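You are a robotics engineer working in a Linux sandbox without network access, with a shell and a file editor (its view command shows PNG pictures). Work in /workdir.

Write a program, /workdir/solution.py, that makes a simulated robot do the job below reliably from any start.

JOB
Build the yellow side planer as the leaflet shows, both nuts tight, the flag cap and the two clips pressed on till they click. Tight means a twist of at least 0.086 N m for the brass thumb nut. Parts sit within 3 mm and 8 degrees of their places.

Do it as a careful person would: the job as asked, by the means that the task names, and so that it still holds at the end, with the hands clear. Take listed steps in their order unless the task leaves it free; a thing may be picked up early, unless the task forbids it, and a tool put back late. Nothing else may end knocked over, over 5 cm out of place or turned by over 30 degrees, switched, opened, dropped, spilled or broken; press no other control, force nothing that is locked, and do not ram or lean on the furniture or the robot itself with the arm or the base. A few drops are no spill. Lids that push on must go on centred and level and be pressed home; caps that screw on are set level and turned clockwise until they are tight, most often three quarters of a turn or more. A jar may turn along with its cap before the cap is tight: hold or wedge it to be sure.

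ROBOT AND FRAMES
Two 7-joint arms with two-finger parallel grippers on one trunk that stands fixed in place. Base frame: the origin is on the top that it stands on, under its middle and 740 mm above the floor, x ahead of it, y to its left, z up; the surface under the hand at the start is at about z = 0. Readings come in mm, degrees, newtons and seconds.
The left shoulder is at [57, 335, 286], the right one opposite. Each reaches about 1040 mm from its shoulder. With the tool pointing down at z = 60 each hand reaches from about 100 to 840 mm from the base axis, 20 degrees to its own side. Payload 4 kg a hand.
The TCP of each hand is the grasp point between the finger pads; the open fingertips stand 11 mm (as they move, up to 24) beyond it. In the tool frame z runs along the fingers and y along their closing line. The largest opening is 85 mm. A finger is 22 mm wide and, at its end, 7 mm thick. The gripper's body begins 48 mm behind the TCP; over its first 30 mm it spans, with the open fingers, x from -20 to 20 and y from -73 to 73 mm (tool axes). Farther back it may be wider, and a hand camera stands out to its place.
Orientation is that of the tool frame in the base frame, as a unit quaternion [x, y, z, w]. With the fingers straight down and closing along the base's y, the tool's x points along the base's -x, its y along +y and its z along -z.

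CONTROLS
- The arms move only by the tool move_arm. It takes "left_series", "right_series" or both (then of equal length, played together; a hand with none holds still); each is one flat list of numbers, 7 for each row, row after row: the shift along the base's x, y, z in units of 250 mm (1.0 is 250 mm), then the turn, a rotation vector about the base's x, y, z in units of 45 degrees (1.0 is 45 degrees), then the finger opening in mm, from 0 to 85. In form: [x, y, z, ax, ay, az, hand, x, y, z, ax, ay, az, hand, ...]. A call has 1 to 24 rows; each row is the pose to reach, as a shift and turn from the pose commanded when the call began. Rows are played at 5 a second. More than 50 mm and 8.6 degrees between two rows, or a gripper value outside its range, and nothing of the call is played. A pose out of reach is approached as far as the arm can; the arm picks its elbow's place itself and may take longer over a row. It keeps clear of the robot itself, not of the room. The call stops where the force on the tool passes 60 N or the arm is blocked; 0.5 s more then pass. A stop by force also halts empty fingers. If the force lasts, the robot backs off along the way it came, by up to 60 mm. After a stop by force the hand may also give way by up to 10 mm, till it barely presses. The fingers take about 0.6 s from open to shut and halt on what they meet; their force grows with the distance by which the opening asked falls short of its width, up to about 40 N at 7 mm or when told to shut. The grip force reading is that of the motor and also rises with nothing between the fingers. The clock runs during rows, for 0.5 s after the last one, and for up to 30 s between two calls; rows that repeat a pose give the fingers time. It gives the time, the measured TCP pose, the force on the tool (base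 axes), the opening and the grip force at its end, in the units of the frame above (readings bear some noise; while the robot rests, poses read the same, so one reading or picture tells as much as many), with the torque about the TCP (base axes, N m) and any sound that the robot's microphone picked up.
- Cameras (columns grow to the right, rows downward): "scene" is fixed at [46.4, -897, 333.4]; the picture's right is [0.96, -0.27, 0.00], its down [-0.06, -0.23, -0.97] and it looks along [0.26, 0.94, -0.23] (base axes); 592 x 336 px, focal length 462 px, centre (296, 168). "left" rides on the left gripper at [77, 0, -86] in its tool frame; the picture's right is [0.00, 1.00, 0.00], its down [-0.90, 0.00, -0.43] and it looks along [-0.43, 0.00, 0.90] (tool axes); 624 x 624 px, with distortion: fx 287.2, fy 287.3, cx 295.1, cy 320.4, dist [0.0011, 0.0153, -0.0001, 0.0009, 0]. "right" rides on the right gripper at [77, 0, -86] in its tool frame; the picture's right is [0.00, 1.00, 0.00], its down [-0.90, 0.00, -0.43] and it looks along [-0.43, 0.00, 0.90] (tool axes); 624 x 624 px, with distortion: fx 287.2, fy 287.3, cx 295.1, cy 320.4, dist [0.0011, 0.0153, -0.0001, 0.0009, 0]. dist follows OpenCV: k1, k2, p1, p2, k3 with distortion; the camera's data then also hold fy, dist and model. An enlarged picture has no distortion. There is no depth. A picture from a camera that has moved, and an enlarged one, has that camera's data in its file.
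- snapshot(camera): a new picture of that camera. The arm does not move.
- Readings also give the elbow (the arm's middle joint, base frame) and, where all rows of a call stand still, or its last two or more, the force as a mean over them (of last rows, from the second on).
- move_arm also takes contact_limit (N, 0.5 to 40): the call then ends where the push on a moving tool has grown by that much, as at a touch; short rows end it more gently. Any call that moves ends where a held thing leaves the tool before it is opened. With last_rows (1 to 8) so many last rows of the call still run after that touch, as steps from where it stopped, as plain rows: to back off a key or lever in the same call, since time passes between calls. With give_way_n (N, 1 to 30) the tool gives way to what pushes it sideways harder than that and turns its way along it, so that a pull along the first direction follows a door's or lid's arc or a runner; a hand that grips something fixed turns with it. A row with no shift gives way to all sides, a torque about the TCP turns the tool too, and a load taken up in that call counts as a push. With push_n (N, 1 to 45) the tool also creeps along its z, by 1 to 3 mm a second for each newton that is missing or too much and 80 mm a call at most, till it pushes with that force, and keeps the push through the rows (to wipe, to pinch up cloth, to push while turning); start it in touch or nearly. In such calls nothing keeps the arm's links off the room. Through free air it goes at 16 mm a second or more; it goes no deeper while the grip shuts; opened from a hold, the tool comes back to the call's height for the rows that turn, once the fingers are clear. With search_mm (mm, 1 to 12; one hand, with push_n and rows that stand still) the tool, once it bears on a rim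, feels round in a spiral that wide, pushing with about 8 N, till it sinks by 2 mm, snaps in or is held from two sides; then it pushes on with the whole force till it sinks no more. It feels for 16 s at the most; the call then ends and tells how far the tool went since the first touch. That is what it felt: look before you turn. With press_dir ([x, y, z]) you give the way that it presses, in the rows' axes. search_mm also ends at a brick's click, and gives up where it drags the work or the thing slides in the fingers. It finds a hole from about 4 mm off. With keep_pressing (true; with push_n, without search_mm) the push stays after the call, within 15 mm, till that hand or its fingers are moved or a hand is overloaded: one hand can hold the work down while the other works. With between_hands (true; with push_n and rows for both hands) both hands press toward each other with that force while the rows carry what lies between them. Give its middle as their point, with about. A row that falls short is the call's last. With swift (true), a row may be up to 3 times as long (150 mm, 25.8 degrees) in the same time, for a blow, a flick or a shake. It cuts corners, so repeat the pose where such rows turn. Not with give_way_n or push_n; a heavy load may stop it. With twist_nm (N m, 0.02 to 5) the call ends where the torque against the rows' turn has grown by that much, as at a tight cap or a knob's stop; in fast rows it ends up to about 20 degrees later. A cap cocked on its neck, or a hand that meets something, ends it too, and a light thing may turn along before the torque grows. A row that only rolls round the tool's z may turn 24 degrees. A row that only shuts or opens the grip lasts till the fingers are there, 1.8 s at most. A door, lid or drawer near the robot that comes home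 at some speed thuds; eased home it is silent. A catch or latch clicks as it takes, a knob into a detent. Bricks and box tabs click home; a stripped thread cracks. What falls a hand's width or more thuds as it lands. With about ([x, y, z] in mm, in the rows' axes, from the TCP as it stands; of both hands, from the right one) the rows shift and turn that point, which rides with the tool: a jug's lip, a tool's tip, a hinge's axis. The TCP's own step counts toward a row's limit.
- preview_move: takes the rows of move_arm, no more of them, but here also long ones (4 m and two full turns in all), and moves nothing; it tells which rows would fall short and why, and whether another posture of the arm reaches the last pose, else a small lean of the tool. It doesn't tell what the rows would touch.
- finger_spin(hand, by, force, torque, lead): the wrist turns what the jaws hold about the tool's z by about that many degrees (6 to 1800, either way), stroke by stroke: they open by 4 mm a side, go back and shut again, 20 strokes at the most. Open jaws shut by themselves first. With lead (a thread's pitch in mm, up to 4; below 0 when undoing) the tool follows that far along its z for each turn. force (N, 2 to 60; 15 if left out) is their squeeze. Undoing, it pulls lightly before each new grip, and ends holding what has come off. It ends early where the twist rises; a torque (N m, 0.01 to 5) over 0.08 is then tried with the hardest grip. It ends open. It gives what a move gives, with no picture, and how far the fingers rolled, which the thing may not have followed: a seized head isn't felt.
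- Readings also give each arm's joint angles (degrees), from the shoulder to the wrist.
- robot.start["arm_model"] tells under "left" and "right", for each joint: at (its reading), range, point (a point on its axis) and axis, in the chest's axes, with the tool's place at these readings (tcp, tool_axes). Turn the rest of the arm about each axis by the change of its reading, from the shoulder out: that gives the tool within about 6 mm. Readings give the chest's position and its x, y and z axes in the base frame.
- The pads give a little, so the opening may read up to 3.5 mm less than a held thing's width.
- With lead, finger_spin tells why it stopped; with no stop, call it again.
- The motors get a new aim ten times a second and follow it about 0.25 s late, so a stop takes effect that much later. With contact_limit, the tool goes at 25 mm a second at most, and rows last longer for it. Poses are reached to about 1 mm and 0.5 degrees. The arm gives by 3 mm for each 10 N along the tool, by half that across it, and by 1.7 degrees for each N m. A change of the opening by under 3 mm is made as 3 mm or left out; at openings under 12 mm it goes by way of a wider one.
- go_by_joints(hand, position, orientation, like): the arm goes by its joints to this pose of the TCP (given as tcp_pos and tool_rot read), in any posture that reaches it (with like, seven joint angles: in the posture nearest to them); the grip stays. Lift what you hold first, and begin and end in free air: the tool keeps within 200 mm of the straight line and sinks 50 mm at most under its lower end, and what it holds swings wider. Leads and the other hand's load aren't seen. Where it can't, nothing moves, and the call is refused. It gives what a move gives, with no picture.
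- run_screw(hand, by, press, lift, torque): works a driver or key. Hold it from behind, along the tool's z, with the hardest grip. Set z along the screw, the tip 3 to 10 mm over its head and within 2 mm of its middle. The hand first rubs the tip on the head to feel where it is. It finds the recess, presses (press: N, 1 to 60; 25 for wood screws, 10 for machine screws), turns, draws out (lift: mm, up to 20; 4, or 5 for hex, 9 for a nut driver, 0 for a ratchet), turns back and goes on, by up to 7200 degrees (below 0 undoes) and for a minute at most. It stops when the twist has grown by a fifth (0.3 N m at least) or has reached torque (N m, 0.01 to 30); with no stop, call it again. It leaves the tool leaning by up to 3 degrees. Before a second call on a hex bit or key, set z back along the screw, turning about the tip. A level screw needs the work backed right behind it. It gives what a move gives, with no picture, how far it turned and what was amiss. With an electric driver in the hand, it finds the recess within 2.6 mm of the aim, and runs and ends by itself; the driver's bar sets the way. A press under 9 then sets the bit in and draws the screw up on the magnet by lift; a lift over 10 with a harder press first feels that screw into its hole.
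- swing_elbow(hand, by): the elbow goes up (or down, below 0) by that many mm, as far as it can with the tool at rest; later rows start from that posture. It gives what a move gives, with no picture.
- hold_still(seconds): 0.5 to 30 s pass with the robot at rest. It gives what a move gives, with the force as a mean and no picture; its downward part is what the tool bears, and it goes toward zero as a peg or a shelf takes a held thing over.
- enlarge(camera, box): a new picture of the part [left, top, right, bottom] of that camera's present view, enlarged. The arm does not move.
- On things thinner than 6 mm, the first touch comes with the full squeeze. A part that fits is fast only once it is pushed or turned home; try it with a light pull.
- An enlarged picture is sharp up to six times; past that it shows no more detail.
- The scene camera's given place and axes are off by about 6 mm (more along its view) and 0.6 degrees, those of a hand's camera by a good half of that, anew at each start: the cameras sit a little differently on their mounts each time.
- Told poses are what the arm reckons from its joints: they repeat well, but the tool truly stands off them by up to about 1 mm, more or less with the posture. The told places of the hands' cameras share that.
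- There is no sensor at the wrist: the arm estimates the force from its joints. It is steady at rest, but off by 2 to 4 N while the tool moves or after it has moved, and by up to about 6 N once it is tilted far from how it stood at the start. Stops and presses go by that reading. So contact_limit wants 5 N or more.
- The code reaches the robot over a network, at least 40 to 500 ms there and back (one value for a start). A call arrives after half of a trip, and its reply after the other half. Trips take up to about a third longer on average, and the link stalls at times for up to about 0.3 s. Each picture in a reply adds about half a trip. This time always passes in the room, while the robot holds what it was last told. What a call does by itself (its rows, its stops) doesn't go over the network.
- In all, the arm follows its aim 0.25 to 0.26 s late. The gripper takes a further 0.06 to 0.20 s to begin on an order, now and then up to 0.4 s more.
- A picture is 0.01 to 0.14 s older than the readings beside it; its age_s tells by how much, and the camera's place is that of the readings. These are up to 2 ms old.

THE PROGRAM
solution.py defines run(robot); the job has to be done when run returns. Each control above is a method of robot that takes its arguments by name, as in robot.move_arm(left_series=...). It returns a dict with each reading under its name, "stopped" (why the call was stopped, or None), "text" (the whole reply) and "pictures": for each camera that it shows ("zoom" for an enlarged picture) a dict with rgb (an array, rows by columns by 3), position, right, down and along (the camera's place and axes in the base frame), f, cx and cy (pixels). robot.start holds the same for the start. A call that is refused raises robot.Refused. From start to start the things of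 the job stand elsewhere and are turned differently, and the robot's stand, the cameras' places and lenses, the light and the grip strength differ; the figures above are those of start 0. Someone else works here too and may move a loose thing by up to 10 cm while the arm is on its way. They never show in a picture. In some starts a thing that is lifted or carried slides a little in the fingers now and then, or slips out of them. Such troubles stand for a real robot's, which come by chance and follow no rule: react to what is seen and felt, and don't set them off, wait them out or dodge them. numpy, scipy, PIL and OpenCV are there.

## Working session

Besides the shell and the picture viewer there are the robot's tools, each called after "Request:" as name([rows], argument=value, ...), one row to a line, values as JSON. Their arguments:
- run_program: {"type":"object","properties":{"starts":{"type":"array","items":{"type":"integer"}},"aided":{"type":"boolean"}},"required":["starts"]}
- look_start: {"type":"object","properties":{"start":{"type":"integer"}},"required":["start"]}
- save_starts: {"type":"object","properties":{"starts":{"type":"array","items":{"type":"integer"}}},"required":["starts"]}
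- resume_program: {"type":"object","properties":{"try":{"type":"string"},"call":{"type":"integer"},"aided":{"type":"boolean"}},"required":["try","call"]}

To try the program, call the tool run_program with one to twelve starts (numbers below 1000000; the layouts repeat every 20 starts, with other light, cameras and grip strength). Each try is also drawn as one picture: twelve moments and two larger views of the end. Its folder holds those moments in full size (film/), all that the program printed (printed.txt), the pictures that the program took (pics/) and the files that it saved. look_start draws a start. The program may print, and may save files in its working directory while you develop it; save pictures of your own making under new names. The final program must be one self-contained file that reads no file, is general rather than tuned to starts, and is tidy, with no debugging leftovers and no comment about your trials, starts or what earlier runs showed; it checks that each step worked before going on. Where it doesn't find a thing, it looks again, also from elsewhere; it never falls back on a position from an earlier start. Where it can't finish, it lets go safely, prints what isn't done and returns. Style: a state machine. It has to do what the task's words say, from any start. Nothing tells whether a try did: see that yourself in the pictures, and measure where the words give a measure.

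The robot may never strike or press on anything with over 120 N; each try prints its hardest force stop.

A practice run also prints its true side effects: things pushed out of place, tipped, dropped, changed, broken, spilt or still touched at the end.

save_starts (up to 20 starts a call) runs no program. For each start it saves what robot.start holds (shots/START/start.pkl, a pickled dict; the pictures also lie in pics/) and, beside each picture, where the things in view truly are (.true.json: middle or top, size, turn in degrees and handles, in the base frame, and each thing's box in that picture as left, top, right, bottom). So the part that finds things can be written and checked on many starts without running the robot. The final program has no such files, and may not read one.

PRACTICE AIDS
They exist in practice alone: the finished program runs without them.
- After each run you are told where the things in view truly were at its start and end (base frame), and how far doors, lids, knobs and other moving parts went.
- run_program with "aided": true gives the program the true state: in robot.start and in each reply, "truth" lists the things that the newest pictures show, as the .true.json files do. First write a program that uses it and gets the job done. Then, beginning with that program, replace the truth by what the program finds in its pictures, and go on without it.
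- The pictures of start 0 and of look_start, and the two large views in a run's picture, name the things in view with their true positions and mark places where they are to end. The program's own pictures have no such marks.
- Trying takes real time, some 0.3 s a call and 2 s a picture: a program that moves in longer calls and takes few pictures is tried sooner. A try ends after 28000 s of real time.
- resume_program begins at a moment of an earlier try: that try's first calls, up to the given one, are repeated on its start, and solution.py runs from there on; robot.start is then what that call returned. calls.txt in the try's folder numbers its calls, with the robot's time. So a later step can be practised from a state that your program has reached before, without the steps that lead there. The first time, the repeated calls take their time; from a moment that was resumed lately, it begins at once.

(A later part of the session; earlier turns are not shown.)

```bash
cd /workdir && cat src/e_kinds.py src/f_world.py src/g_plan.py
```

```text
# ---------------------------------------------------------------- how each kind of part lies, is held and goes on

@dataclass(eq=False)
class Grip:
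    tool: np.ndarray        # the tool's pose in the part's frame
    width: float
    aside: float            # how far off the pads' middle line the part is held
    cost: float


TILTS = [base + tilt for base in (0, 90, 180, 270) for tilt in (-30, -20, -10, 0, 10, 20, 30, 37, 45, 53)]


def grips(anchors, yaws, width, insets, tilts=TILTS, asides=(0,), cost=0.0):
    """Grips that hold an anchor an inset behind the fingertips, and aside of the pads' middle line.

    With no yaw and no tilt the tool points down the part's z and closes along its y.
    """
    found = []
    for anchor, yaw, tilt, inset, aside in itertools.product(anchors, yaws, tilts, insets, asides):
        tool = shift(*anchor) @ turn(EZ, yaw) @ turn(EY, 180 + tilt) @ shift(aside, 0, inset - fingertip(width - 2))
        found.append(Grip(tool, width, aside, cost + abs(inset - insets[0]) / 8 + abs(aside) / 8))
    return found


@dataclass(eq=False)
class Kind:
    name: str
    shape: Shape
    colour: str
    grips: list
    rests: list                     # the turns in which it lies on a top, the usual one first
    symmetry: int = 1               # in how many turns about its z it looks the same
    engages: float = 10.0           # how far above its seat it meets what guides it
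    drops: float = 0.0              # from how far above its seat it may be let go
    squeeze: float = 85.0           # by how much the opening asked falls short of its width
    steepest: float = 62.0          # how far the tool may lean as it is set in place


UPRIGHT, ON_SIDE, UPSIDE_DOWN = np.eye(4), turn(EY, 90), turn(EY, 180)
ROUND = 24
ALL_ROUND = range(0, 360, 360 // ROUND)
ACROSS_X, ACROSS_Y = (90, 270), (0, 180)
ASIDES = (0, -5, 5)


def foam_kind(name, length):
    places = (0, -10, 10) if length < 60 else (0,)
    holds = [g for y in places for g in grips([(0, y, 14)], ACROSS_X, 49, (3, 6, 9), TILTS[1:8], cost=abs(y) / 25)]
    if length < 60:
        holds += [g for x in places for g in grips([(x, 0, 14)], ACROSS_Y, 49, (3, 6, 9), TILTS[1:8], cost=abs(x) / 25)]
    return Kind(name, foam_shape(length), "white", holds, [UPRIGHT], 4 if length < 60 else 2, drops=6, squeeze=3)


def bracket_kind(name, post, height):
    holds = grips([(0, post, min(height - 8, 30))], ACROSS_X, 12, (7, 4))
    holds += grips([(0, post, min(height - 8, 30))], ACROSS_Y, 12, (7, 4), cost=1.0)
    return Kind(name, bracket_shape(post, height), "black", holds,
                [UPRIGHT, turn(EY, 90), turn(EY, -90), turn(EX, -90)], engages=16, drops=2, steepest=35)


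SLUG = Kind("slug", slug_shape(), "grey",
            grips([(0, 0, 14)], ALL_ROUND, 15, (3, 6), asides=ASIDES) + grips([(0, 0, 9)], ALL_ROUND, 15, (5, 3), cost=0.5),
            [UPRIGHT, ON_SIDE], ROUND, drops=6)
LONG_FOAM, SHORT_FOAM = foam_kind("long foam float", 114), foam_kind("short foam float", 49)
COVER = Kind("cover", cover_shape(), "yellow", grips([(-30, -8, 21)], ACROSS_X, 10, (6,), (0, 15)), [UPRIGHT],
             engages=29, steepest=20)
TOW_ARM, TAIL_BRACKET = bracket_kind("tow arm", 38, 49.5), bracket_kind("tail bracket", 36, 21.2)
NUT = Kind("thumb nut", nut_shape(), "brass", grips([(0, 0, 7)], ALL_ROUND, 18, (4.5, 2.5), asides=ASIDES),
           [UPRIGHT, UPSIDE_DOWN, ON_SIDE], ROUND, engages=11, steepest=3)
FLAG = Kind("flag", flag_shape(), "orange", grips([(0, 0, 5)], ACROSS_Y, 14.5, (3.5, 2), range(-15, 31, 15)), [UPRIGHT],
            engages=18, drops=3, steepest=20)
CAP = Kind("flag cap", cap_shape(), "black", grips([(0, 0, 5.5)], ALL_ROUND, 13.5, (4, 2), asides=ASIDES),
           [UPRIGHT, UPSIDE_DOWN, ON_SIDE], ROUND, steepest=20)
RED_CLIP, BLUE_CLIP = (Kind(f"{colour} clip", clip_shape(), colour,
                            grips([(0, 0, 16)], ACROSS_Y, 15, (4, 2, 7)) + grips([(0, 0, 28)], ACROSS_X, 14, (12,), (0,)),
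                            [ON_SIDE, UPRIGHT], 2, engages=9.5) for colour in ("red", "blue"))
HULL = Kind("hull", hull_shape(), "yellow", [], [UPRIGHT])

DECK = 2 * HALF_THICKNESS           # the cover's top, in the hull's frame
POCKET_FLOOR = HALF_THICKNESS - POCKET_DEPTH


@dataclass(eq=False)
class Step:
    kind: Kind
    seat: np.ndarray        # in the hull's frame
    way: str = "set"        # "set", "screw" or "press"


STEPS = [Step(SLUG, shift(x, y, POCKET_FLOOR + 1)) for x, y in SLUG_HOLES] + [
    Step(LONG_FOAM, shift(13, np.mean(POCKETS[0]), POCKET_FLOOR)),
    Step(SHORT_FOAM, shift(13, np.mean(POCKETS[1]), POCKET_FLOOR)),
    Step(COVER, shift(z=HALF_THICKNESS)),
    Step(TOW_ARM, shift(*STUDS[0], DECK)),
    Step(TAIL_BRACKET, shift(*STUDS[1], DECK)),
    Step(NUT, shift(*STUDS[0], DECK + PLATE_THICKNESS), "screw"),
    Step(NUT, shift(*STUDS[1], DECK + PLATE_THICKNESS), "screw"),
    Step(FLAG, shift(*PIVOT, DECK)),
    Step(CAP, shift(*PIVOT, DECK + 9), "press"),
    Step(RED_CLIP, shift(STUDS[0][0], STUDS[0][1] + 38, DECK + 49.5), "press"),
    Step(BLUE_CLIP, shift(STUDS[1][0], STUDS[1][1] + 36, DECK + 21.2), "press")]


# ---------------------------------------------------------------- what stands where

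class Pillar(Solid):
    """A solid with all that lies under it: a hand that is clear of it can come straight down."""

    def __init__(self, corners, rounding=0.0):
        corners = np.asarray(corners, float)
        super().__init__(np.vstack([corners, corners * (1, 1, 0) - 60 * EZ]), rounding)
        self.low, self.high = self.corners.min(axis=0) - rounding, self.corners.max(axis=0) + rounding


class Thing:
    def __init__(self, kind, T):
        self.kind = kind
        self.pose = T
        self.pillars = [Pillar(apply(T, solid.corners), solid.rounding) for solid in kind.shape.solids]

    @property
    def middle(self):
        skin = self.kind.shape.skin()
        return apply(self.pose, (skin.min(axis=0) + skin.max(axis=0)) / 2)


ROOMY = 4.0     # more spare room than this is not worth having


def spare_room(pillars, points, needs):
    """By how much the tightest of the points has more room than it needs."""
    reach = np.max(needs) + ROOMY
    low, high = points.min(axis=0) - reach, points.max(axis=0) + reach
    spare = min(ROOMY, float((points[:, 2] - needs).min()))
    for pillar in pillars:
        if (pillar.low < high).all() and (pillar.high > low).all():
            near = np.flatnonzero(points[:, 2] < pillar.high[2] + reach)
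            near = near[((points[near] > pillar.low - reach) & (points[near] < pillar.high + reach)).all(axis=1)]
            if len(near):
                spare = min(spare, float((pillar.gap(points[near]) - needs[near]).min()))
    return spare


def hand_room(pillars, tool, opening):
    points, needs = hand_probes(round(opening))
    return spare_room(pillars, apply(tool, points), needs)


BOARD = Shape([box((-120, 180), (-380, 380), (-BOARD_TOP, 0))])         # in the hull's frame, as is the next
JIG = Shape([box((-58, 58), (-22, 22), (-1, 10)), box((-22, 22), (-138, 118), (-1, 10))])


class World:
    """The hull in its jig, the parts that are on it, and the loose ones."""

    def __init__(self, hull):
        self.loose = []
        self.built = []             # things, with their poses in the hull's frame
        self.clutter = []           # pillars for what is no part of the job
        self.set_hull(hull)

    def set_hull(self, T):
        self.hull = Thing(HULL, T)
        self.built = [(Thing(thing.kind, T @ seat), seat) for thing, seat in self.built]
        self.bench = [Pillar(apply(T, solid.corners)) for solid in BOARD.solids + JIG.solids]
        leaflet = [(x, y, z - BOARD_TOP) for x, z in ((192, 0), (390, 272), (420, 272)) for y in (-270, 260)]
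        self.bench.append(Pillar(apply(T, leaflet)))

    def add_built(self, kind, seat):
        self.built.append((Thing(kind, self.hull.pose @ seat), seat))

    @contextlib.contextmanager
    def supposing(self, thing, moved):
        """The world as it would be with a loose thing moved."""
        loose = self.loose
        self.loose = [moved if t is thing else t for t in loose]
        try:
            yield
        finally:
            self.loose = loose

    def pillars(self, without=None):
        things = [self.hull] + [thing for thing, _ in self.built] + self.loose
        return self.bench + self.clutter + [p for thing in things if thing is not without for p in thing.pillars]

    def ground(self, points):
        """The height of the board or the mat under the points."""
        local = apply(inv(self.hull.pose), points) * (1, 1, 0) - EZ
        return np.where(BOARD.gap(np.reshape(local, (-1, 3))) < 0, BOARD_TOP, 0.0)


# ---------------------------------------------------------------- planning a pick and its place

LOOK_HEIGHT = 110.0         # over a grip, from where the part is looked at
WALLS = (730.0, 570.0)      # x and y that the arms stay short of
MAST = np.r_[[(0, 0, 25, 58), (35, 0, 100, 45), (-35, 0, 100, 50)], np.linspace((-5, 0, 120, 32), (-190, 0, 760, 32), 17)]
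COLUMN = np.array([(0, 0, z, 52) for z in range(0, 201, 25)] + [(0, 0, 250, 72), (0, 0, 295, 72)], float)
BONE = 50.0
STROKE = 30.0               # how far the hand rolls to either side as it turns a nut


@dataclass(eq=False)
class Goal:
    """Where a part is to be set."""
    pose: np.ndarray
    engages: float = 0.0
    drops: float = 0.0
    steepest: float = 55.0
    stroke: float = 0.0         # how far the hand has to be free to roll there, to either side
    cost: float = 0.0


@dataclass(eq=False)
class Plan:
    arm: Arm
    thing: Thing
    grip: Grip
    goal: Goal
    opening: float
    early: float                # how far above the goal the part is let go
    joints: np.ndarray          # at LOOK_HEIGHT over the grip
    cost: float


def raised(T, by):
    return shift(z=by) @ T


def lean(tool):
    return float(np.degrees(np.arccos(np.clip(-tool[2, 2], -1, 1))))


def parked(arm):
    """Joint angles that keep an arm high and out of the other one's way."""
    return arm.chain.signs * (30 if arm.chain.shoulder[1] > 0 else -55, -8, 0, 98, 0, 90, 0)


class Planner:
    def __init__(self, world, arms):
        self.world = world
        self.arms = arms
        columns = [COLUMN + np.r_[arm.chain.shoulder[:2], 0, 0] for arm in arms]
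        self.balls = {}
        for arm, other in (arms, arms[::-1]):
            bones = other.chain.bones(parked(other))
            hand = apply(other.chain.forward(parked(other))[0], [(0, 0, -110), (0, 0, -30)])
            self.balls[arm] = np.vstack([MAST, *columns, np.c_[bones, np.full(len(bones), BONE)], np.c_[hand, (105, 80)]])

    def fits(self, arm, joints, pillars, load=np.zeros((0, 3))):
        """Whether the arm, its hand and the load (points in the tool's frame) keep clear of the robot and the room."""
        bones, balls = arm.chain.bones(joints), self.balls[arm]
        hand = apply(arm.chain.forward(joints)[0], np.vstack([hand_probes(40)[0][::12], load]))
        upper_arm = np.c_[bones[:5], np.full(5, BONE)]
        return bool((cdist(bones[3:], balls[:, :3]) - balls[:, 3]).min() > BONE + 15
                    and (cdist(hand, np.r_[balls, upper_arm][:, :3]) - np.r_[balls, upper_arm][:, 3]).min() > 10
                    and (bones[:, :2] + BONE < WALLS).all() and (hand[:, :2] < WALLS).all()
                    and spare_room(pillars, bones[3:], np.full(len(bones) - 3, BONE + 10)) >= 0)

    def glide(self, arm, joints, poses, pillars):
        """The joints after rows through the poses, or None if the arm would not get through."""
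        for k, goal in enumerate(poses):
            before, joints = joints, arm.chain.follow(joints, goal)
            if np.abs(joints - before).max() > 22 or arm.chain.strain(joints) == np.inf:
                return None
            if (len(poses) - 1 - k) % 2 == 0 and not self.fits(arm, joints, pillars):
                return None
        return joints

    def route(self, arm, joints, start, goal, pillars, load):
        """A low way up from the start, across, and down to the goal: its poses and the last joints, or None."""
        points = np.vstack([hand_probes(30)[0][::5], load])
        needs = np.full(len(points), 12.0)
        for height in max(start[2, 3] + 25, goal[2, 3]) + np.arange(0, 180, 20):
            first, last = (raised(T, height - T[2, 3]) for T in (start, goal))
            if min(spare_room(pillars, apply(T, points), needs) for T in (first, last)) < 0:
                continue
            up = line(start, first, 25, 5)
            lifted = self.glide(arm, joints, up, pillars)
            if lifted is None:
                return None
            ends = sorted(arm.chain.postures(last), key=lambda entry: entry[0] + np.linalg.norm(entry[1] - lifted) / 60)
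            too_low = False
            for _, end in ends[:2]:
                across = self.sweep(arm.chain, lifted, end, first, last)
                if any(spare_room(pillars, apply(T, points), needs) < 0 for T in across):
                    too_low = True
                    continue
                rest = across + line(last, goal, 25, 5)
                arrived = self.glide(arm, lifted, rest, pillars)
                if arrived is not None:
                    return up + rest, arrived
            if not too_low:
                return None
        return None

    @staticmethod
    def sweep(chain, joints, end, first, last):
        """Level poses from first to last, near the way that the joints would take the tool."""
        count = int(np.abs(end - joints).max() / 3) + 1
        poses = [chain.forward(joints + (end - joints) * k / count)[0] for k in range(count + 1)]
        slips = step_between(poses[0], first), step_between(poses[-1], last)
        kept = [first]
        for k, T in enumerate(poses[1:], 1):
            T = nudged(T, slips[0] * (1 - k / count) + slips[1] * k / count)
            T[2, 3] = last[2, 3]
            if k == count or np.linalg.norm(step_between(kept[-1], T) / (25, 25, 25, 5, 5, 5)) > 0.55:
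                kept += line(kept[-1], T, 30, 6)
        return kept[1:]

    def pick_cost(self, thing, grip):
        """What speaks against taking the thing so, and the opening to come down with."""
        tool = thing.pose @ grip.tool
        others = self.world.pillars(without=thing)
        shut = hand_room(others, tool, grip.width)
        best = (np.inf, 0.0)
        for gap in (6.0, 4.0, 9.0, 2.5) if shut >= 0 else ():
            opening = grip.width + 2 * gap
            spare = min(shut + 2, hand_room(others, tool, opening) + 1, hand_room(thing.pillars, tool, opening) + 2)
            if spare >= 2:
                best = min(best, (max(0.0, 4.5 - spare) * 0.3 + abs(gap - 6) * 0.05, opening))
            if best[0] < 0.2:
                break
        return best

    def place_cost(self, thing, grip, goal):
        """What speaks against setting the thing down so, and how far above the goal it has to be let go."""
        others = self.world.pillars(without=thing)
        for early in np.arange(0, goal.drops + 0.5, 1.0):
            tool = raised(goal.pose @ grip.tool, early)
            spare = min(hand_room(others, tool @ turn(EZ, roll), grip.width + gap)
                        for gap in (0, 8) for roll in np.arange(-goal.stroke, goal.stroke + 1, 15))
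            if spare >= 0:
                return 0.2 * early + 0.1 * max(0.0, 2 - spare), early
        return np.inf, 0.0

    def check(self, arm, thing, grip, goal, early):
        """The joints over the grip from which the arm gets through the whole pick and place, or None."""
        pick, place = thing.pose @ grip.tool, raised(goal.pose @ grip.tool, early)
        over, hover = raised(pick, LOOK_HEIGHT), raised(place, goal.engages + 15 - early)
        pillars = self.world.pillars(without=thing)
        load = apply(inv(grip.tool), thing.kind.shape.skin(6.0))
        for _, rough in arm.chain.postures(pick)[:3]:
            low = arm.chain.follow(rough, pick, 4)
            high = self.fits(arm, low, pillars) and self.glide(arm, low, line(pick, over, 25, 5), pillars)
            if high is False or high is None:
                continue
            way = self.route(arm, low, pick, hover, pillars, load)
            end = way and self.glide(arm, way[1], line(hover, place, 25, 5), pillars)
            if end is not None and abs(end[6]) + goal.stroke < 170:
                return high
        return None

    def plan(self, thing, goals, barred=(), dearest=12.0):
        """The cheapest way to take the thing and set it at one of the goals, or None.

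        `barred` lists arms with tool poses at which a pick has failed.
        """
        strains, picks, places, failures = {}, {}, {}, collections.Counter()
        queue, order = [], itertools.count()

        def key(T):
            return np.round(T[:3] * (50, 50, 50, 2)).astype(int).tobytes()

        def strain(arm, tool):
            if (arm, key(tool)) not in strains:
                strains[arm, key(tool)] = min([entry[0] for entry in arm.chain.postures(tool)], default=np.inf)
            return strains[arm, key(tool)]

        def push(cost, stage, *arguments):
            if cost < dearest:
                heapq.heappush(queue, (cost, next(order), stage, arguments))

        def reach_pick(cost, arm, grip):
            pick = thing.pose @ grip.tool
            if not any(arm is a and np.linalg.norm(step_between(pick, T)) < 12 for a, T in barred):
                far = max(0.0, np.linalg.norm(pick[:2, 3] - arm.chain.shoulder[:2]) - 480) / 200
                push(cost + strain(arm, pick) + far, clear_pick, arm, grip)

        def clear_pick(cost, arm, grip):
            if grip not in picks:
                picks[grip] = self.pick_cost(thing, grip)
            for goal in goals if picks[grip][0] < np.inf else ():
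                place = goal.pose @ grip.tool
                if lean(place) <= goal.steepest and abs(place[2, 1]) < 0.05 and not (goal.stroke and grip.aside):
                    turned = np.linalg.norm(step_between(thing.pose, goal.pose)[3:])
                    push(cost + picks[grip][0] + goal.cost + (lean(place) / 50) ** 2 + turned / 400, clear_place, arm, grip, goal)

        def clear_place(cost, arm, grip, goal):
            place = goal.pose @ grip.tool
            if strain(arm, place) < np.inf:
                if key(place) not in places:
                    places[key(place)] = self.place_cost(thing, grip, goal)
                push(cost + strain(arm, place) + places[key(place)][0], confirm, arm, grip, goal, places[key(place)][1])

        def confirm(cost, arm, grip, goal, early):
            marks = (arm, grip), (arm, key(goal.pose @ grip.tool))
            if max(failures[m] for m in marks) < 2:
                joints = self.check(arm, thing, grip, goal, early)
                if joints is not None:
                    return Plan(arm, thing, grip, goal, picks[grip][1], early, joints, cost)
                failures.update(marks)
            return None

        for grip in thing.kind.grips:
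            pick = thing.pose @ grip.tool
            if lean(pick) < 55 and abs(pick[2, 1]) < 0.45 and pick[2, 0] > -0.45:
                for arm in self.arms:
                    push(grip.cost + (lean(pick) / 35) ** 2 + 4 * abs(pick[2, 1]), reach_pick, arm, grip)
        while queue and failures.total() < 200:
            cost, _, stage, arguments = heapq.heappop(queue)
            plan = stage(cost, *arguments)
            if plan:
                return plan
        return None

    def seats(self, step):
        kind = step.kind
        return [Goal(self.world.hull.pose @ step.seat @ turn(EZ, 360 * k / kind.symmetry), kind.engages, kind.drops,
                     kind.steepest, STROKE if step.way == "screw" else 0.0) for k in range(kind.symmetry)]

    def free_spots(self, thing, count=3):
        """Places on the board with much room around them, for the thing to be set down and taken anew."""
        pillars = [p for p in self.world.pillars(without=thing) if p.high[2] > BOARD_TOP + 2]
        grid = apply(self.world.hull.pose, [(x, y, 3) for x in range(-60, 121, 15) for y in range(-300, 301, 15)])
        room = np.min([p.gap(grid) for p in pillars], axis=0)
        size = np.ptp(thing.kind.shape.skin(), axis=0).max() / 2
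        bases = cdist(grid[:, :2], [arm.chain.shoulder[:2] for arm in self.arms]).min(axis=1)
        worth = np.minimum(room - size, 55) - np.abs(bases - 400) / 6
        spots = []
        for k in np.argsort(-worth):
            if len(spots) < count and room[k] > size + 12 and all(np.linalg.norm(grid[k] - s) > 80 for s in spots):
                spots.append(grid[k])
        return spots

    def stopovers(self, thing, rest):
        """Goals at which the thing lies in that rest on a free spot."""
        shape, goals = thing.kind.shape, []
        middle = apply(inv(thing.pose), thing.middle)
        for rank, spot in enumerate(self.free_spots(thing)):
            for yaw in range(0, 360, 30):
                T = shift(*spot) @ turn(EZ, yaw) @ rest @ shift(*-middle)
                goals.append(Goal(raised(T, BOARD_TOP - shape.lowest(T)), drops=1.0, cost=0.3 * rank))
        return goals

    def by_stopover(self, thing, seats, barred=()):
        """A plan that sets the thing down where it can be taken to its seat, or else is one turn nearer to that."""
        fallback = None
        for rest in thing.kind.rests:
            goals = self.stopovers(thing, rest)
            for _ in range(8):
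                plan = self.plan(thing, goals, barred)
                if plan is None:
                    break
                moved = Thing(thing.kind, plan.goal.pose)
                with self.world.supposing(thing, moved):
                    if self.plan(moved, seats, dearest=7.0):
                        return plan
                if fallback is None and rest[2, 2] > thing.pose[2, 2] + 0.5:
                    fallback = plan
                goals = [g for g in goals if np.linalg.norm(step_between(g.pose, plan.goal.pose)[3:]) > 35]
        return fallback
```

```bash
cd /workdir && cat dev/explib.py dev/exp2.py dev/debug.py dev/fromtruth.py dev/lib.py dev/truth.py dev/t_plan.py dev/log.sh
```

```text
DOWN=turn(EY,180)
def calibrate(arm,H):
    T=shift(H[0,3],H[1,3],150)@DOWN
    arm.go_by_joints(T,arm.chain.follow(arm.chain.postures(T)[0][1],T,4))
    v=arm.look(np.vstack([apply(H,HULL.shape.skin()),apply(T,pad(85,1).corners),apply(T,pad(85,-1).corners)]),10)
    hand=hand_shape(round(arm.width,1));pic=dict(rgb=v.rgb,f=v.f,cx=v.centre[0],cy=v.centre[1]);mount=arm.mount
    for it in range(3):
        f=fit_shape(hand,np.eye(4),[View(pic,mount)],[8,8,8,.01,.01,.5],6 if it==0 else 1);mount=inv(f.pose)@mount
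        v.camera=v.tool@mount
        r=fit_shape(HULL.shape,H,[v],[8,8,8,1,1,1],5 if it==0 else 1.5);H=r.pose
        if it<2: mount=pose(v.tool[:3,:3].T@swing(H[:3,2],EZ)@v.camera[:3,:3],mount[:3,3])
    arm.mount=mount;print('cal',arm.name,step_between(arm.NOMINAL_MOUNT,mount),H[:3,3],f.support,r.support)
    return levelled(H)
def park(arm):
    if np.abs(arm.joints-parked(arm)).max()<10: return
    if arm.tool[2,3]<200: arm.move(raised(arm.aim,200-arm.tool[2,3]),step=45)
    arm.go_by_joints(arm.chain.forward(parked(arm))[0],parked(arm))
def screens(w,v,without=None):
    v.screens+= [(t.kind.shape,t.pose) for t in [t for t,_ in w.built]+w.loose if t is not without and t.kind is not COVER]
    return v
def refit(w,arm,held=None):
    cov=[(t,s) for t,s in w.built if t.kind is COVER]
    t,s=cov[0] if cov else (w.hull,np.eye(4))
    v=screens(w,arm.look(apply(t.pose,t.kind.shape.skin())))
    if held: v.screens.append((held[0].shape,v.tool@held[1]))
    r=fit_shape(t.kind.shape,t.pose,[v],[2,2,1.5,.3,.3,.7],2.5);overlay(v,[(t.kind.shape,r.pose)],'base')
    print('   base',step_between(t.pose,r.pose),round(r.support,2),r.count)
    return r.pose@inv(s)
def pick(w,P,plan):
    arm,t,g=plan.arm,plan.thing,plan.grip
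    park([a for a in P.arms if a is not arm][0])
    over=raised(t.pose@g.tool,LOOK_HEIGHT);hi=raised(over,max(0,190-over[2,3]))
    if arm.tool[2,3]<180: arm.move(raised(arm.aim,190-arm.tool[2,3]),step=45)
    arm.go_by_joints(hi,P.glide(arm,plan.joints,line(over,hi,20,5),[]) if hi[2,3]>over[2,3]+1 else plan.joints)
    arm.opening=plan.opening
    arm.move(raised(t.pose@g.tool,55))
    v=screens(w,arm.look(apply(t.pose,t.kind.shape.skin()),8),t)
    r=fit_shape(t.kind.shape,t.pose,[v],[2,2,.3,.3,.3,2 if t.kind.symmetry<9 else .01],2.5);overlay(v,[(t.kind.shape,r.pose)],'pre')
    print('   pre',t.kind.name,step_between(t.pose,r.pose),round(r.support,2),r.count)
    T=r.pose@g.tool
    arm.move(raised(T,15))
    if arm.feel(T,10): print('   TOUCHED on the way down')
    tool=arm.tool
    arm.set_opening(max(0,g.width-t.kind.squeeze))
    held=inv(arm.tool)@r.pose;want=inv(g.tool);held[1,3]+=(apply(want,t.kind.shape.skin())[:,1].mean()-apply(held,t.kind.shape.skin())[:,1].mean())
    w.loose.remove(t);print('   held vs plan',step_between(want,held))
    return held
def inhand(w,arm,kind,held,tag='hand'):
    v=arm.look(apply(arm.tool@held,kind.shape.skin()),5);tool=v.tool
    v2=View(dict(rgb=v.rgb,f=v.f,cx=v.centre[0],cy=v.centre[1]),arm.mount,[(v.screens[0][0],np.eye(4))]);v2.tag=v.tag
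    r=fit_shape(kind.shape,held,[v2],[.6,.4,.6,.7,1.5,.7 if kind.symmetry<9 else .05],1.5);overlay(v2,[(kind.shape,r.pose)],tag)
    free=fit_shape(kind.shape,r.pose,[v2],[5,5,5,5,5,5 if kind.symmetry<9 else .05],.5)
    print('   inhand',step_between(held,r.pose),round(r.support,2),r.count,'free',step_between(held,free.pose))
    return r.pose
def carry(w,P,plan,held):
    arm=plan.arm;kind=plan.thing.kind
    hover=raised(plan.goal.pose@inv(held),plan.goal.engages+15)
    way=P.route(arm,arm.joints,arm.aim,hover,w.pillars(),apply(held,kind.shape.skin(6.)))
    arm.play(way[0]);print('   posture',arm.joints,'predicted',way[1])
def verify(w,arm,kind,T):
    v=screens(w,arm.look(apply(T,kind.shape.skin()),12))
    r=fit_shape(kind.shape,T,[v],[1,1,3,2,2,2 if kind.symmetry<9 else .05],2.5);overlay(v,[(kind.shape,r.pose)],'seated')
    print('   seated',step_between(T,r.pose),round(r.support,2),r.count)
def setup(robot):
    link=Link(robot);arms=[Arm(link,h) for h in('left','right')]
    tr=robot.start['truth'];tr=tr['things'] if isinstance(tr,dict) else tr
    th=[x for x in map(thing_of,[t for t in tr if 'yaw' in t]) if x]
    H=[t for t in th if t.kind is HULL][0].pose
    park(arms[0]);Hr=calibrate(arms[1],H);park(arms[1]);Hl=calibrate(arms[0],H)
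    W=Hr.copy();W[2,3]=BOARD_TOP
    for a,h in zip(arms,(Hl,Hr)): a.offset=W[:3,3]-h[:3,3];a.aim=shift(*a.offset)@a.aim
    w=World(W);w.loose=[t for t in th if t.kind is not HULL]
    return w,arms,Planner(w,arms)
def place(w,P,st,plan,held,force=10):
    arm=plan.arm;kind=st.kind
    carry(w,P,plan,held)
    held=inhand(w,arm,kind,held)
    H=refit(w,arm,(kind,held))
    seat=H@inv(w.hull.pose)@plan.goal.pose
    T=seat@inv(held)
    arm.move(raised(T,kind.engages+3),step=8);print('   err above',step_between(raised(T,kind.engages+3),arm.tool))
    hit=arm.feel(raised(T,plan.early-(2 if not plan.early else 0)),force);print('   down',hit,step_between(T,arm.tool))
    return T,seat,held
def release(w,P,st,plan,seat):
    arm=plan.arm
    arm.set_opening(plan.grip.width+8);arm.move(raised(arm.aim,45),step=15);verify(w,arm,st.kind,seat)
    w.add_built(st.kind,inv(w.hull.pose)@plan.goal.pose)
def choose(w,P,st):
    c=[p for p in(P.plan(t,P.seats(st)) for t in w.loose if t.kind is st.kind) if p]
    if not c: print('NO PLAN',st.kind.name);return None
    p=min(c,key=lambda p:p.cost);print('==',st.kind.name,p.arm.name,round(p.cost,1),'lean',round(lean(p.thing.pose@p.grip.tool)),'early',p.early,'open',p.opening);return p

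def restore(robot,path,start=0):
    s0=pickle.load(open(f'/workdir/shots/{start}/start.pkl','rb'));d=pickle.load(open(path,'rb'))
    for k in('arm_model','pictures'):
        if not robot.start.get(k) or k=='pictures': robot.start[k]=s0[k]
    link=Link(robot);arms=[Arm(link,h) for h in('left','right')]
    for a,m,o in zip(arms,d['mounts'],d['offsets']):
        a.mount=m;a.offset=o;a.aim=a.tool
        if a.reading('finger_force')>10: a.opening=0.
    K={k.name:k for k in KIND_OF.values()}
    w=World(d['hull']);w.loose=[Thing(K[n],T) for n,T in d['loose']]
    for n,s in d['built']: w.add_built(K[n],s)
    return w,arms,Planner(w,arms)
def save(w,arms,name='state.pk'):
    pickle.dump(dict(hull=w.hull.pose,mounts=[a.mount for a in arms],offsets=[a.offset for a in arms],built=[(t.kind.name,s) for t,s in w.built],loose=[(t.kind.name,t.pose) for t in w.loose]),open(name,'wb'))
def aim_camera(arm,target,direction,dist,roll=0):
    z=unit(direction);x=unit(np.cross(z,EZ))*(-1 if not roll else 1);C=pose(np.c_[x,np.cross(z,x),z],np.array(target)-z*dist)
    return C@inv(arm.mount)
def goto(arm,T):
    ps=arm.chain.postures(T);arm.go_by_joints(T,arm.chain.follow(ps[0][1],T,4))
def run(robot):
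    w,(L,R),P=restore(robot,'/workdir/runs/005_start0/state.pk')
    w.built=[b for b in w.built if b[0].kind not in(COVER,TOW_ARM,TAIL_BRACKET)]
    w.loose+=[thing_of(dict(name='tow arm',centre=[472,-8,48],yaw=-37,tilt=0,foot_top_z=[18])),thing_of(dict(name='tail bracket',centre=[494,-303,34],yaw=35,tilt=0,foot_top_z=[18]))]
    L.move(raised(L.aim,60),step=10)
    g=[g for g in COVER.grips if lean(g.tool)<1 and g.tool[1,0]>.9][0];st=STEPS[6]
    held=inv(g.tool)
    v=L.look();v2=View(dict(rgb=v.rgb,f=v.f,cx=v.centre[0],cy=v.centre[1]),L.mount,[(v.screens[0][0],np.eye(4))]);v2.tag=v.tag
    r=max((fit_shape(COVER.shape,held@shift(-30,-8,21)@turn(EX,a)@shift(30,8,-21),[v2],[2,1,2,1,6,1],3) for a in(0,-3,-6,3)),key=lambda r:r.support);overlay(v2,[(COVER.shape,r.pose)],'hand')
    print('slid',step_between(held,r.pose),r.support);held=r.pose
    T=w.hull.pose@st.seat@inv(held)
    L.move(shift(90,0,75)@T)
    H=refit(w,L,(COVER,held));held=inhand(w,L,COVER,held)
    T=H@st.seat@inv(held)
    L.move(raised(T,50),raised(T,32),step=20);print('   err above',step_between(raised(T,32),L.tool))
    print(L.feel(raised(T,-2),10),step_between(T,L.tool));inhand(w,L,COVER,held)
    w.set_hull(H)
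    L.set_opening(18);L.move(raised(L.aim,45),step=15);verify(w,L,COVER,H@st.seat);w.add_built(COVER,st.seat)
    for st in STEPS[7:9]:
        plan=choose(w,P,st)
        held=pick(w,P,plan);T,seat,held=place(w,P,st,plan,held);release(w,P,st,plan,seat)
    st=STEPS[10];plan=choose(w,P,st);arm=plan.arm
    held=pick(w,P,plan);T,seat,held=place(w,P,st,plan,held,6)
    save(w,(L,R));pickle.dump((arm.name,T,seat,held),open('nut.pk','wb'))
    inhand(w,arm,NUT,held)
    for by in(60,90,180,720,1800,1800):
        q=arm.joints;r=arm.link.call('finger_spin',hand=arm.name,by=by,force=15,torque=0.12,lead=0.8);arm.aim=arm.tool;print('dq',arm.joints-q,step_between(T,arm.tool))
        arm.look(apply(seat,NUT.shape.skin()),15)


# ======== dev only
import pickle, time, traceback
np.set_printoptions(precision=1, suppress=True, linewidth=200)
DBG = dict(n=0, pic=0, fit=0, on=True)
_call = Link.call
STD = ('left_', 'right_', 'chest', 'time', 'left joints', 'right joints')
def _logged(self, control, **kw):
    DBG['n'] += 1; t0 = time.time()
    r = _call(self, control, **kw)
    h = kw.get('hand') or kw.get('camera') or ('left' if 'left_series' in kw else 'right')
    if 'left_tcp_pos' in r:
        opt = {k: v for k, v in kw.items() if k not in ('left_series', 'right_series', 'hand', 'position', 'orientation', 'like')}
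        extra = [l for l in r['text'].split('\n') if l and not l.startswith(STD)]
        rows = len(kw.get(h + '_series', [])) // 7
        print(f"  #{DBG['n']} t{r['time']:.0f} {control[:6]}{rows or ''} {h[0]} {opt or ''} p{np.array(r[h+'_tcp_pos'])} F{np.array(r[h+'_ft_force'])} M{r[h+'_moment']} w{r[h+'_grip_width']} g{r[h+'_finger_force']}",
              (f"dq{np.array(r[h+'_joint angles'])-kw['like']}" if 'like' in kw else ''), ' | '.join(extra))
    return r
Link.call = _logged
_look = Arm.look
def _look2(self, *a, **k):
    v = _look(self, *a, **k); DBG['pic'] += 1; v.tag = DBG['n']
    cv2.imwrite(f'v{v.tag:04d}.png', v.rgb[..., ::-1])
    pickle.dump(dict(f=v.f, cx=v.centre[0], cy=v.centre[1], camera=v.camera, tool=v.tool, width=self.width, arm=self.name, joints=self.joints), open(f'v{v.tag:04d}.pk', 'wb'))
    return v
Arm.look = _look2
def overlay(view, items, name):
    im = (255 * (view.rgb[..., ::-1] / 255.) ** .6).astype(np.uint8)
    for sh, T in items:
        P, n, o = edge_points(sh, T, view); u = view.project(apply(T, P))[0]
        for a, oo in zip(u, o): cv2.circle(im, tuple(np.round(a * 8).astype(int)), 8, (0, 0, 255) if oo else (255, 0, 0), -1, cv2.LINE_AA, 3)
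    cv2.putText(im, name, (4, 18), 0, .6, (255, 255, 255), 2)
    cv2.imwrite(f'o{view.tag:04d}_{name.split()[0]}.jpg', im)
KIND_OF={'ballast slug':SLUG,'short foam float':SHORT_FOAM,'long foam float':LONG_FOAM,'planer cover':COVER,'tow arm':TOW_ARM,'tail bracket':TAIL_BRACKET,'strike flag':FLAG,'red release clip':RED_CLIP,'blue release clip':BLUE_CLIP,'brass thumb nut':NUT,'flag cap':CAP,'planer hull':HULL}
def thing_of(t):
    k=KIND_OF.get(t['name'])
    if k is None: return None
    sk=k.shape.skin();mid=(sk.min(0)+sk.max(0))/2;y=t['yaw'];tl=t['tilt']
    if k in(RED_CLIP,BLUE_CLIP): R=turn(EZ,y+CLIP_YAW)@turn(EY,tl)
    elif k in(SLUG,CAP,NUT): R=turn(EZ,y+90)@turn(EY,tl) if tl else np.eye(4)
    else:
        R=turn(EZ,y+90)
        if tl: R=turn(EY,-tl if t['centre'][0]<300 else tl)@R
    T=shift(*t['centre'])@R@shift(*-mid)
    if not tl and k is not FLAG: T[2,3]=t['foot_top_z'][0]
    return Thing(k,T)
CLIP_YAW=-90
import pickle,sys,glob,os
PIXEL_ORIGIN=0.0; EDGE_FLOOR=0.012; EDGE_DOUBT=4.0
for _f in sorted(glob.glob('/workdir/src/*.py')):
    exec(compile(open(_f).read(),_f,'exec'))
np.set_printoptions(precision=2,suppress=True,linewidth=200)
def told(p): 
    R=np.c_[p['right'],p['down'],p['along']]; U,_,V=np.linalg.svd(R); return pose(U@V,p['position'])
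def load(f): return pickle.load(open(f if f.endswith('.pkl') else f+'.pkl','rb'))
def draw(view,items,s=1.5,gamma=.7):
    im=(255*(view.rgb[...,::-1]/255.)**gamma).astype(np.uint8); im=cv2.resize(im,None,fx=s,fy=s,interpolation=cv2.INTER_CUBIC)
    for sh,T in items:
        P,n,o=edge_points(sh,T,view); u=view.project(apply(T,P))[0]
        for a,oo in zip(u,o): cv2.circle(im,tuple(np.round(((a+.5)*s-.5)*8).astype(int)),7,(0,0,255) if oo else (255,0,0),-1,cv2.LINE_AA,3)
    return im
def tile(ims,cols,out=None):
    h=max(i.shape[0] for i in ims);w=max(i.shape[1] for i in ims)
    ims=[cv2.copyMakeBorder(i,0,h-i.shape[0],0,w-i.shape[1],0) for i in ims]
    while len(ims)%cols: ims.append(ims[0]*0)
    im=np.vstack([np.hstack(ims[k:k+cols]) for k in range(0,len(ims),cols)])
    if out: cv2.imwrite(out,im)
    return im
def bundle(make,par,views,Ts,free,sig,iters=6,spread0=.6,shared=False,verbose=True):
    """fit shape parameters and per-view (or one shared) pose"""
    par=dict(par); Ts=[T.copy() for T in Ts]; T0=[T.copy() for T in Ts]
    n=1 if shared else len(views)
    for it in range(iters):
        spread=max(.15,spread0*.65**it); sh=make(par); A=[];b=[]
        shs=[make({**par,k:par[k]+1e-3}) for k in free]
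        for i,v in enumerate(views):
            j=0 if shared else i; T=Ts[j]
            e=Edges(sh,T,v,2*spread+.3)
            if not len(e.points): continue
            m,w,sl=e.pulls(T,spread); J=np.zeros((len(m),len(free)+6*n)); J[:,len(free)+6*j:len(free)+6*j+6]=sl
            for k,s2 in enumerate(shs):
                P2=edge_points(s2,T,v)[0]; d,idx=cKDTree(P2).query(e.points)
                J[:,k]=np.where(d<.05,np.sum(((P2[idx]-e.points)@T[:3,:3].T)*sl[:,:3],1)/1e-3,0)
            J[:,:len(free)]=np.clip(J[:,:len(free)],-3,3)
            A.append(J*np.sqrt(w)[:,None]/.3);b.append(m*np.sqrt(w)/.3)
        res=np.concatenate(b)*.3
        for j in range(n):
            J=np.zeros((6,len(free)+6*n));J[:,len(free)+6*j:len(free)+6*j+6]=np.diag(1/np.array(sig,float));A.append(J);b.append(step_between(Ts[j],T0[j])/sig)
        J=np.zeros((len(free),len(free)+6*n));J[:,:len(free)]=np.eye(len(free))*2;A.append(J);b.append(np.zeros(len(free)))
        x=np.linalg.lstsq(np.vstack(A),np.concatenate(b),rcond=None)[0]
        for k,name in enumerate(free): par[name]+=x[k]
        for j in range(n): Ts[j]=nudged(Ts[j],x[len(free)+6*j:len(free)+6*j+6])
    if verbose: print({k:round(float(par[k]),2) for k in free},'rms',res.std())
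    return par,Ts
_a=np.radians(25.5); NOM=pose(np.c_[[0,1,0],[-np.cos(_a),0,-np.sin(_a)],[-np.sin(_a),0,np.cos(_a)]],[77,0,-86])
def tool_of(p,h): return pose(told(p)[:3,:3]@NOM[:3,:3].T,p['state'][h+'_tcp_pos'])
def view0(f,h):
    X,H=pickle.load(open('/workdir/dev/he.pk','rb'))[h,'tcp']; p=load(f)
    return View(p,shift(330,-40,30)@inv(H)@tool_of(p,h)@X)
def rectv(v,T,eu,ev,ur,vr,s,O=(0,0,0),grid=5,lab=10,gamma=.6):
    uu,vv=np.meshgrid(np.arange(ur[0],ur[1],1/s),np.arange(vr[0],vr[1],1/s))
    P=apply(T,np.array(O,float)+uu[...,None]*np.array(eu,float)+vv[...,None]*np.array(ev,float))
    u=v.project(P)[0].astype(np.float32)
    im=cv2.remap(v.rgb,u[...,0],u[...,1],cv2.INTER_CUBIC)[...,::-1].copy()
    im=(255*(im/255.)**gamma).astype(np.uint8); o=im.copy()
    for a in range(int(np.ceil(ur[0]/grid))*grid,int(ur[1]),grid):
        x=int(round((a-ur[0])*s)); cv2.line(o,(x,0),(x,im.shape[0]),(255,255,0) if a%lab else (255,0,255),1)
    for a in range(int(np.ceil(vr[0]/grid))*grid,int(vr[1]),grid):
        y=int(round((a-vr[0])*s)); cv2.line(o,(0,y),(im.shape[1],y),(255,255,0) if a%lab else (255,0,255),1)
    im=cv2.addWeighted(im,.8,o,.2,0)
    for a in range(int(np.ceil(ur[0]/lab))*lab,int(ur[1]),lab): cv2.putText(im,str(a),(int((a-ur[0])*s)-8,10),0,.35,(255,255,255),1)
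    for a in range(int(np.ceil(vr[0]/lab))*lab,int(vr[1]),lab): cv2.putText(im,str(a),(0,int((a-vr[0])*s)+3),0,.35,(255,255,255),1)
    return im
def view0(f,h):
    X,H=pickle.load(open('/workdir/dev/he.pk','rb'))[h,'cam']; p=load(f)
    return View(p,shift(330,-40,31)@inv(H)@told(p)@X)
import json,glob,numpy as np
def truth(n):
    out={}
    for f in sorted(glob.glob(f'/workdir/shots/{n}/pics/*.true.json')):
        for t in json.load(open(f))['things']: out[(t['name'],tuple(t['centre']))]=t
    return list(out.values())
if __name__=='__main__':
    short={'ballast slug':'slug','short foam float':'fS','long foam float':'fL','planer cover':'cov','tow arm':'tow','tail bracket':'tail','strike flag':'flag','red release clip':'red','blue release clip':'blue','brass thumb nut':'nut','flag cap':'cap','planer hull':'hull','planer leaflet':'leaf'}
    for n in range(20):
        T=truth(n); print(n,' '.join(f"{short.get(t['name'],t['name'])}({t['centre'][0]:.0f},{t['centre'][1]:.0f},{t['foot_top_z'][0]:.0f},y{t['yaw']:.0f}{',T%d'%t['tilt'] if t['tilt'] else ''})" for t in T))
from lib import *
exec(open('dev/fromtruth.py').read())
from truth import truth
import time
class R:
    Refused=Exception
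def setup(n):
    r=R();r.start=pickle.load(open(f'shots/{n}/start.pkl','rb'));link=Link(r);arms=[Arm(link,h) for h in('left','right')]
    th=[x for x in map(thing_of,[t for t in truth(n) if 'yaw' in t]) if x]
    c=[t for t in truth(n) if t['name']=='strike flag'][0]['centre']
    w=World(shift(round(c[0]-47,-1),c[1]+254,18));w.loose=[x for x in th if x.kind is not HULL]
    return w,arms,Planner(w,arms)
if __name__=='__main__':
  for n in map(int,sys.argv[1:]):
    w,arms,P=setup(n);out=[]
    for st in STEPS:
        t0=time.time();c=[(P.plan(t,P.seats(st)),t) for t in w.loose if t.kind is st.kind]
        if not c: w.add_built(st.kind,st.seat);continue
        ok=sorted([x for x in c if x[0]],key=lambda x:x[0].cost)
        d=lambda p:f"{p.arm.name[0]} c{p.cost:.1f} l{lean(p.thing.pose@p.grip.tool):.0f}/{lean(p.goal.pose@p.grip.tool):.0f}"+(f" e{p.early:.0f}" if p.early else '')+(f" a" if p.grip.aside else '')
        if not ok:
            t=c[0][1];p=P.by_stopover(t,P.seats(st))
            out.append(f'**{st.kind.name[:6]} {"via "+d(p) if p else "NONE"} {t.middle.round()} {time.time()-t0:.0f}s**')
        else:
            p,t=ok[0]
            if p.cost>1.2 or time.time()-t0>3: out.append(f"{st.kind.name[:6]}:{d(p)} {time.time()-t0:.0f}s")
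        w.loose.remove(t);w.add_built(st.kind,st.seat)
    print(n,' | '.join(out),flush=True)
#!/bin/bash
# compact log: dev/log.sh run [all]
f=$(ls -d /workdir/runs/$1*)/printed.txt
if [ -z "$2" ]; then sed 's/; the commanded pose.*//' $f | grep -v -E '^  #[0-9]+ t[0-9]+ (go_by_|move_a[0-9]+) [lr]  p.* g[0-9.]+ (dq\[.*\])? ?$' | cut -c1-330; else sed 's/; the commanded pose.*//' $f | cut -c1-330; fi
```

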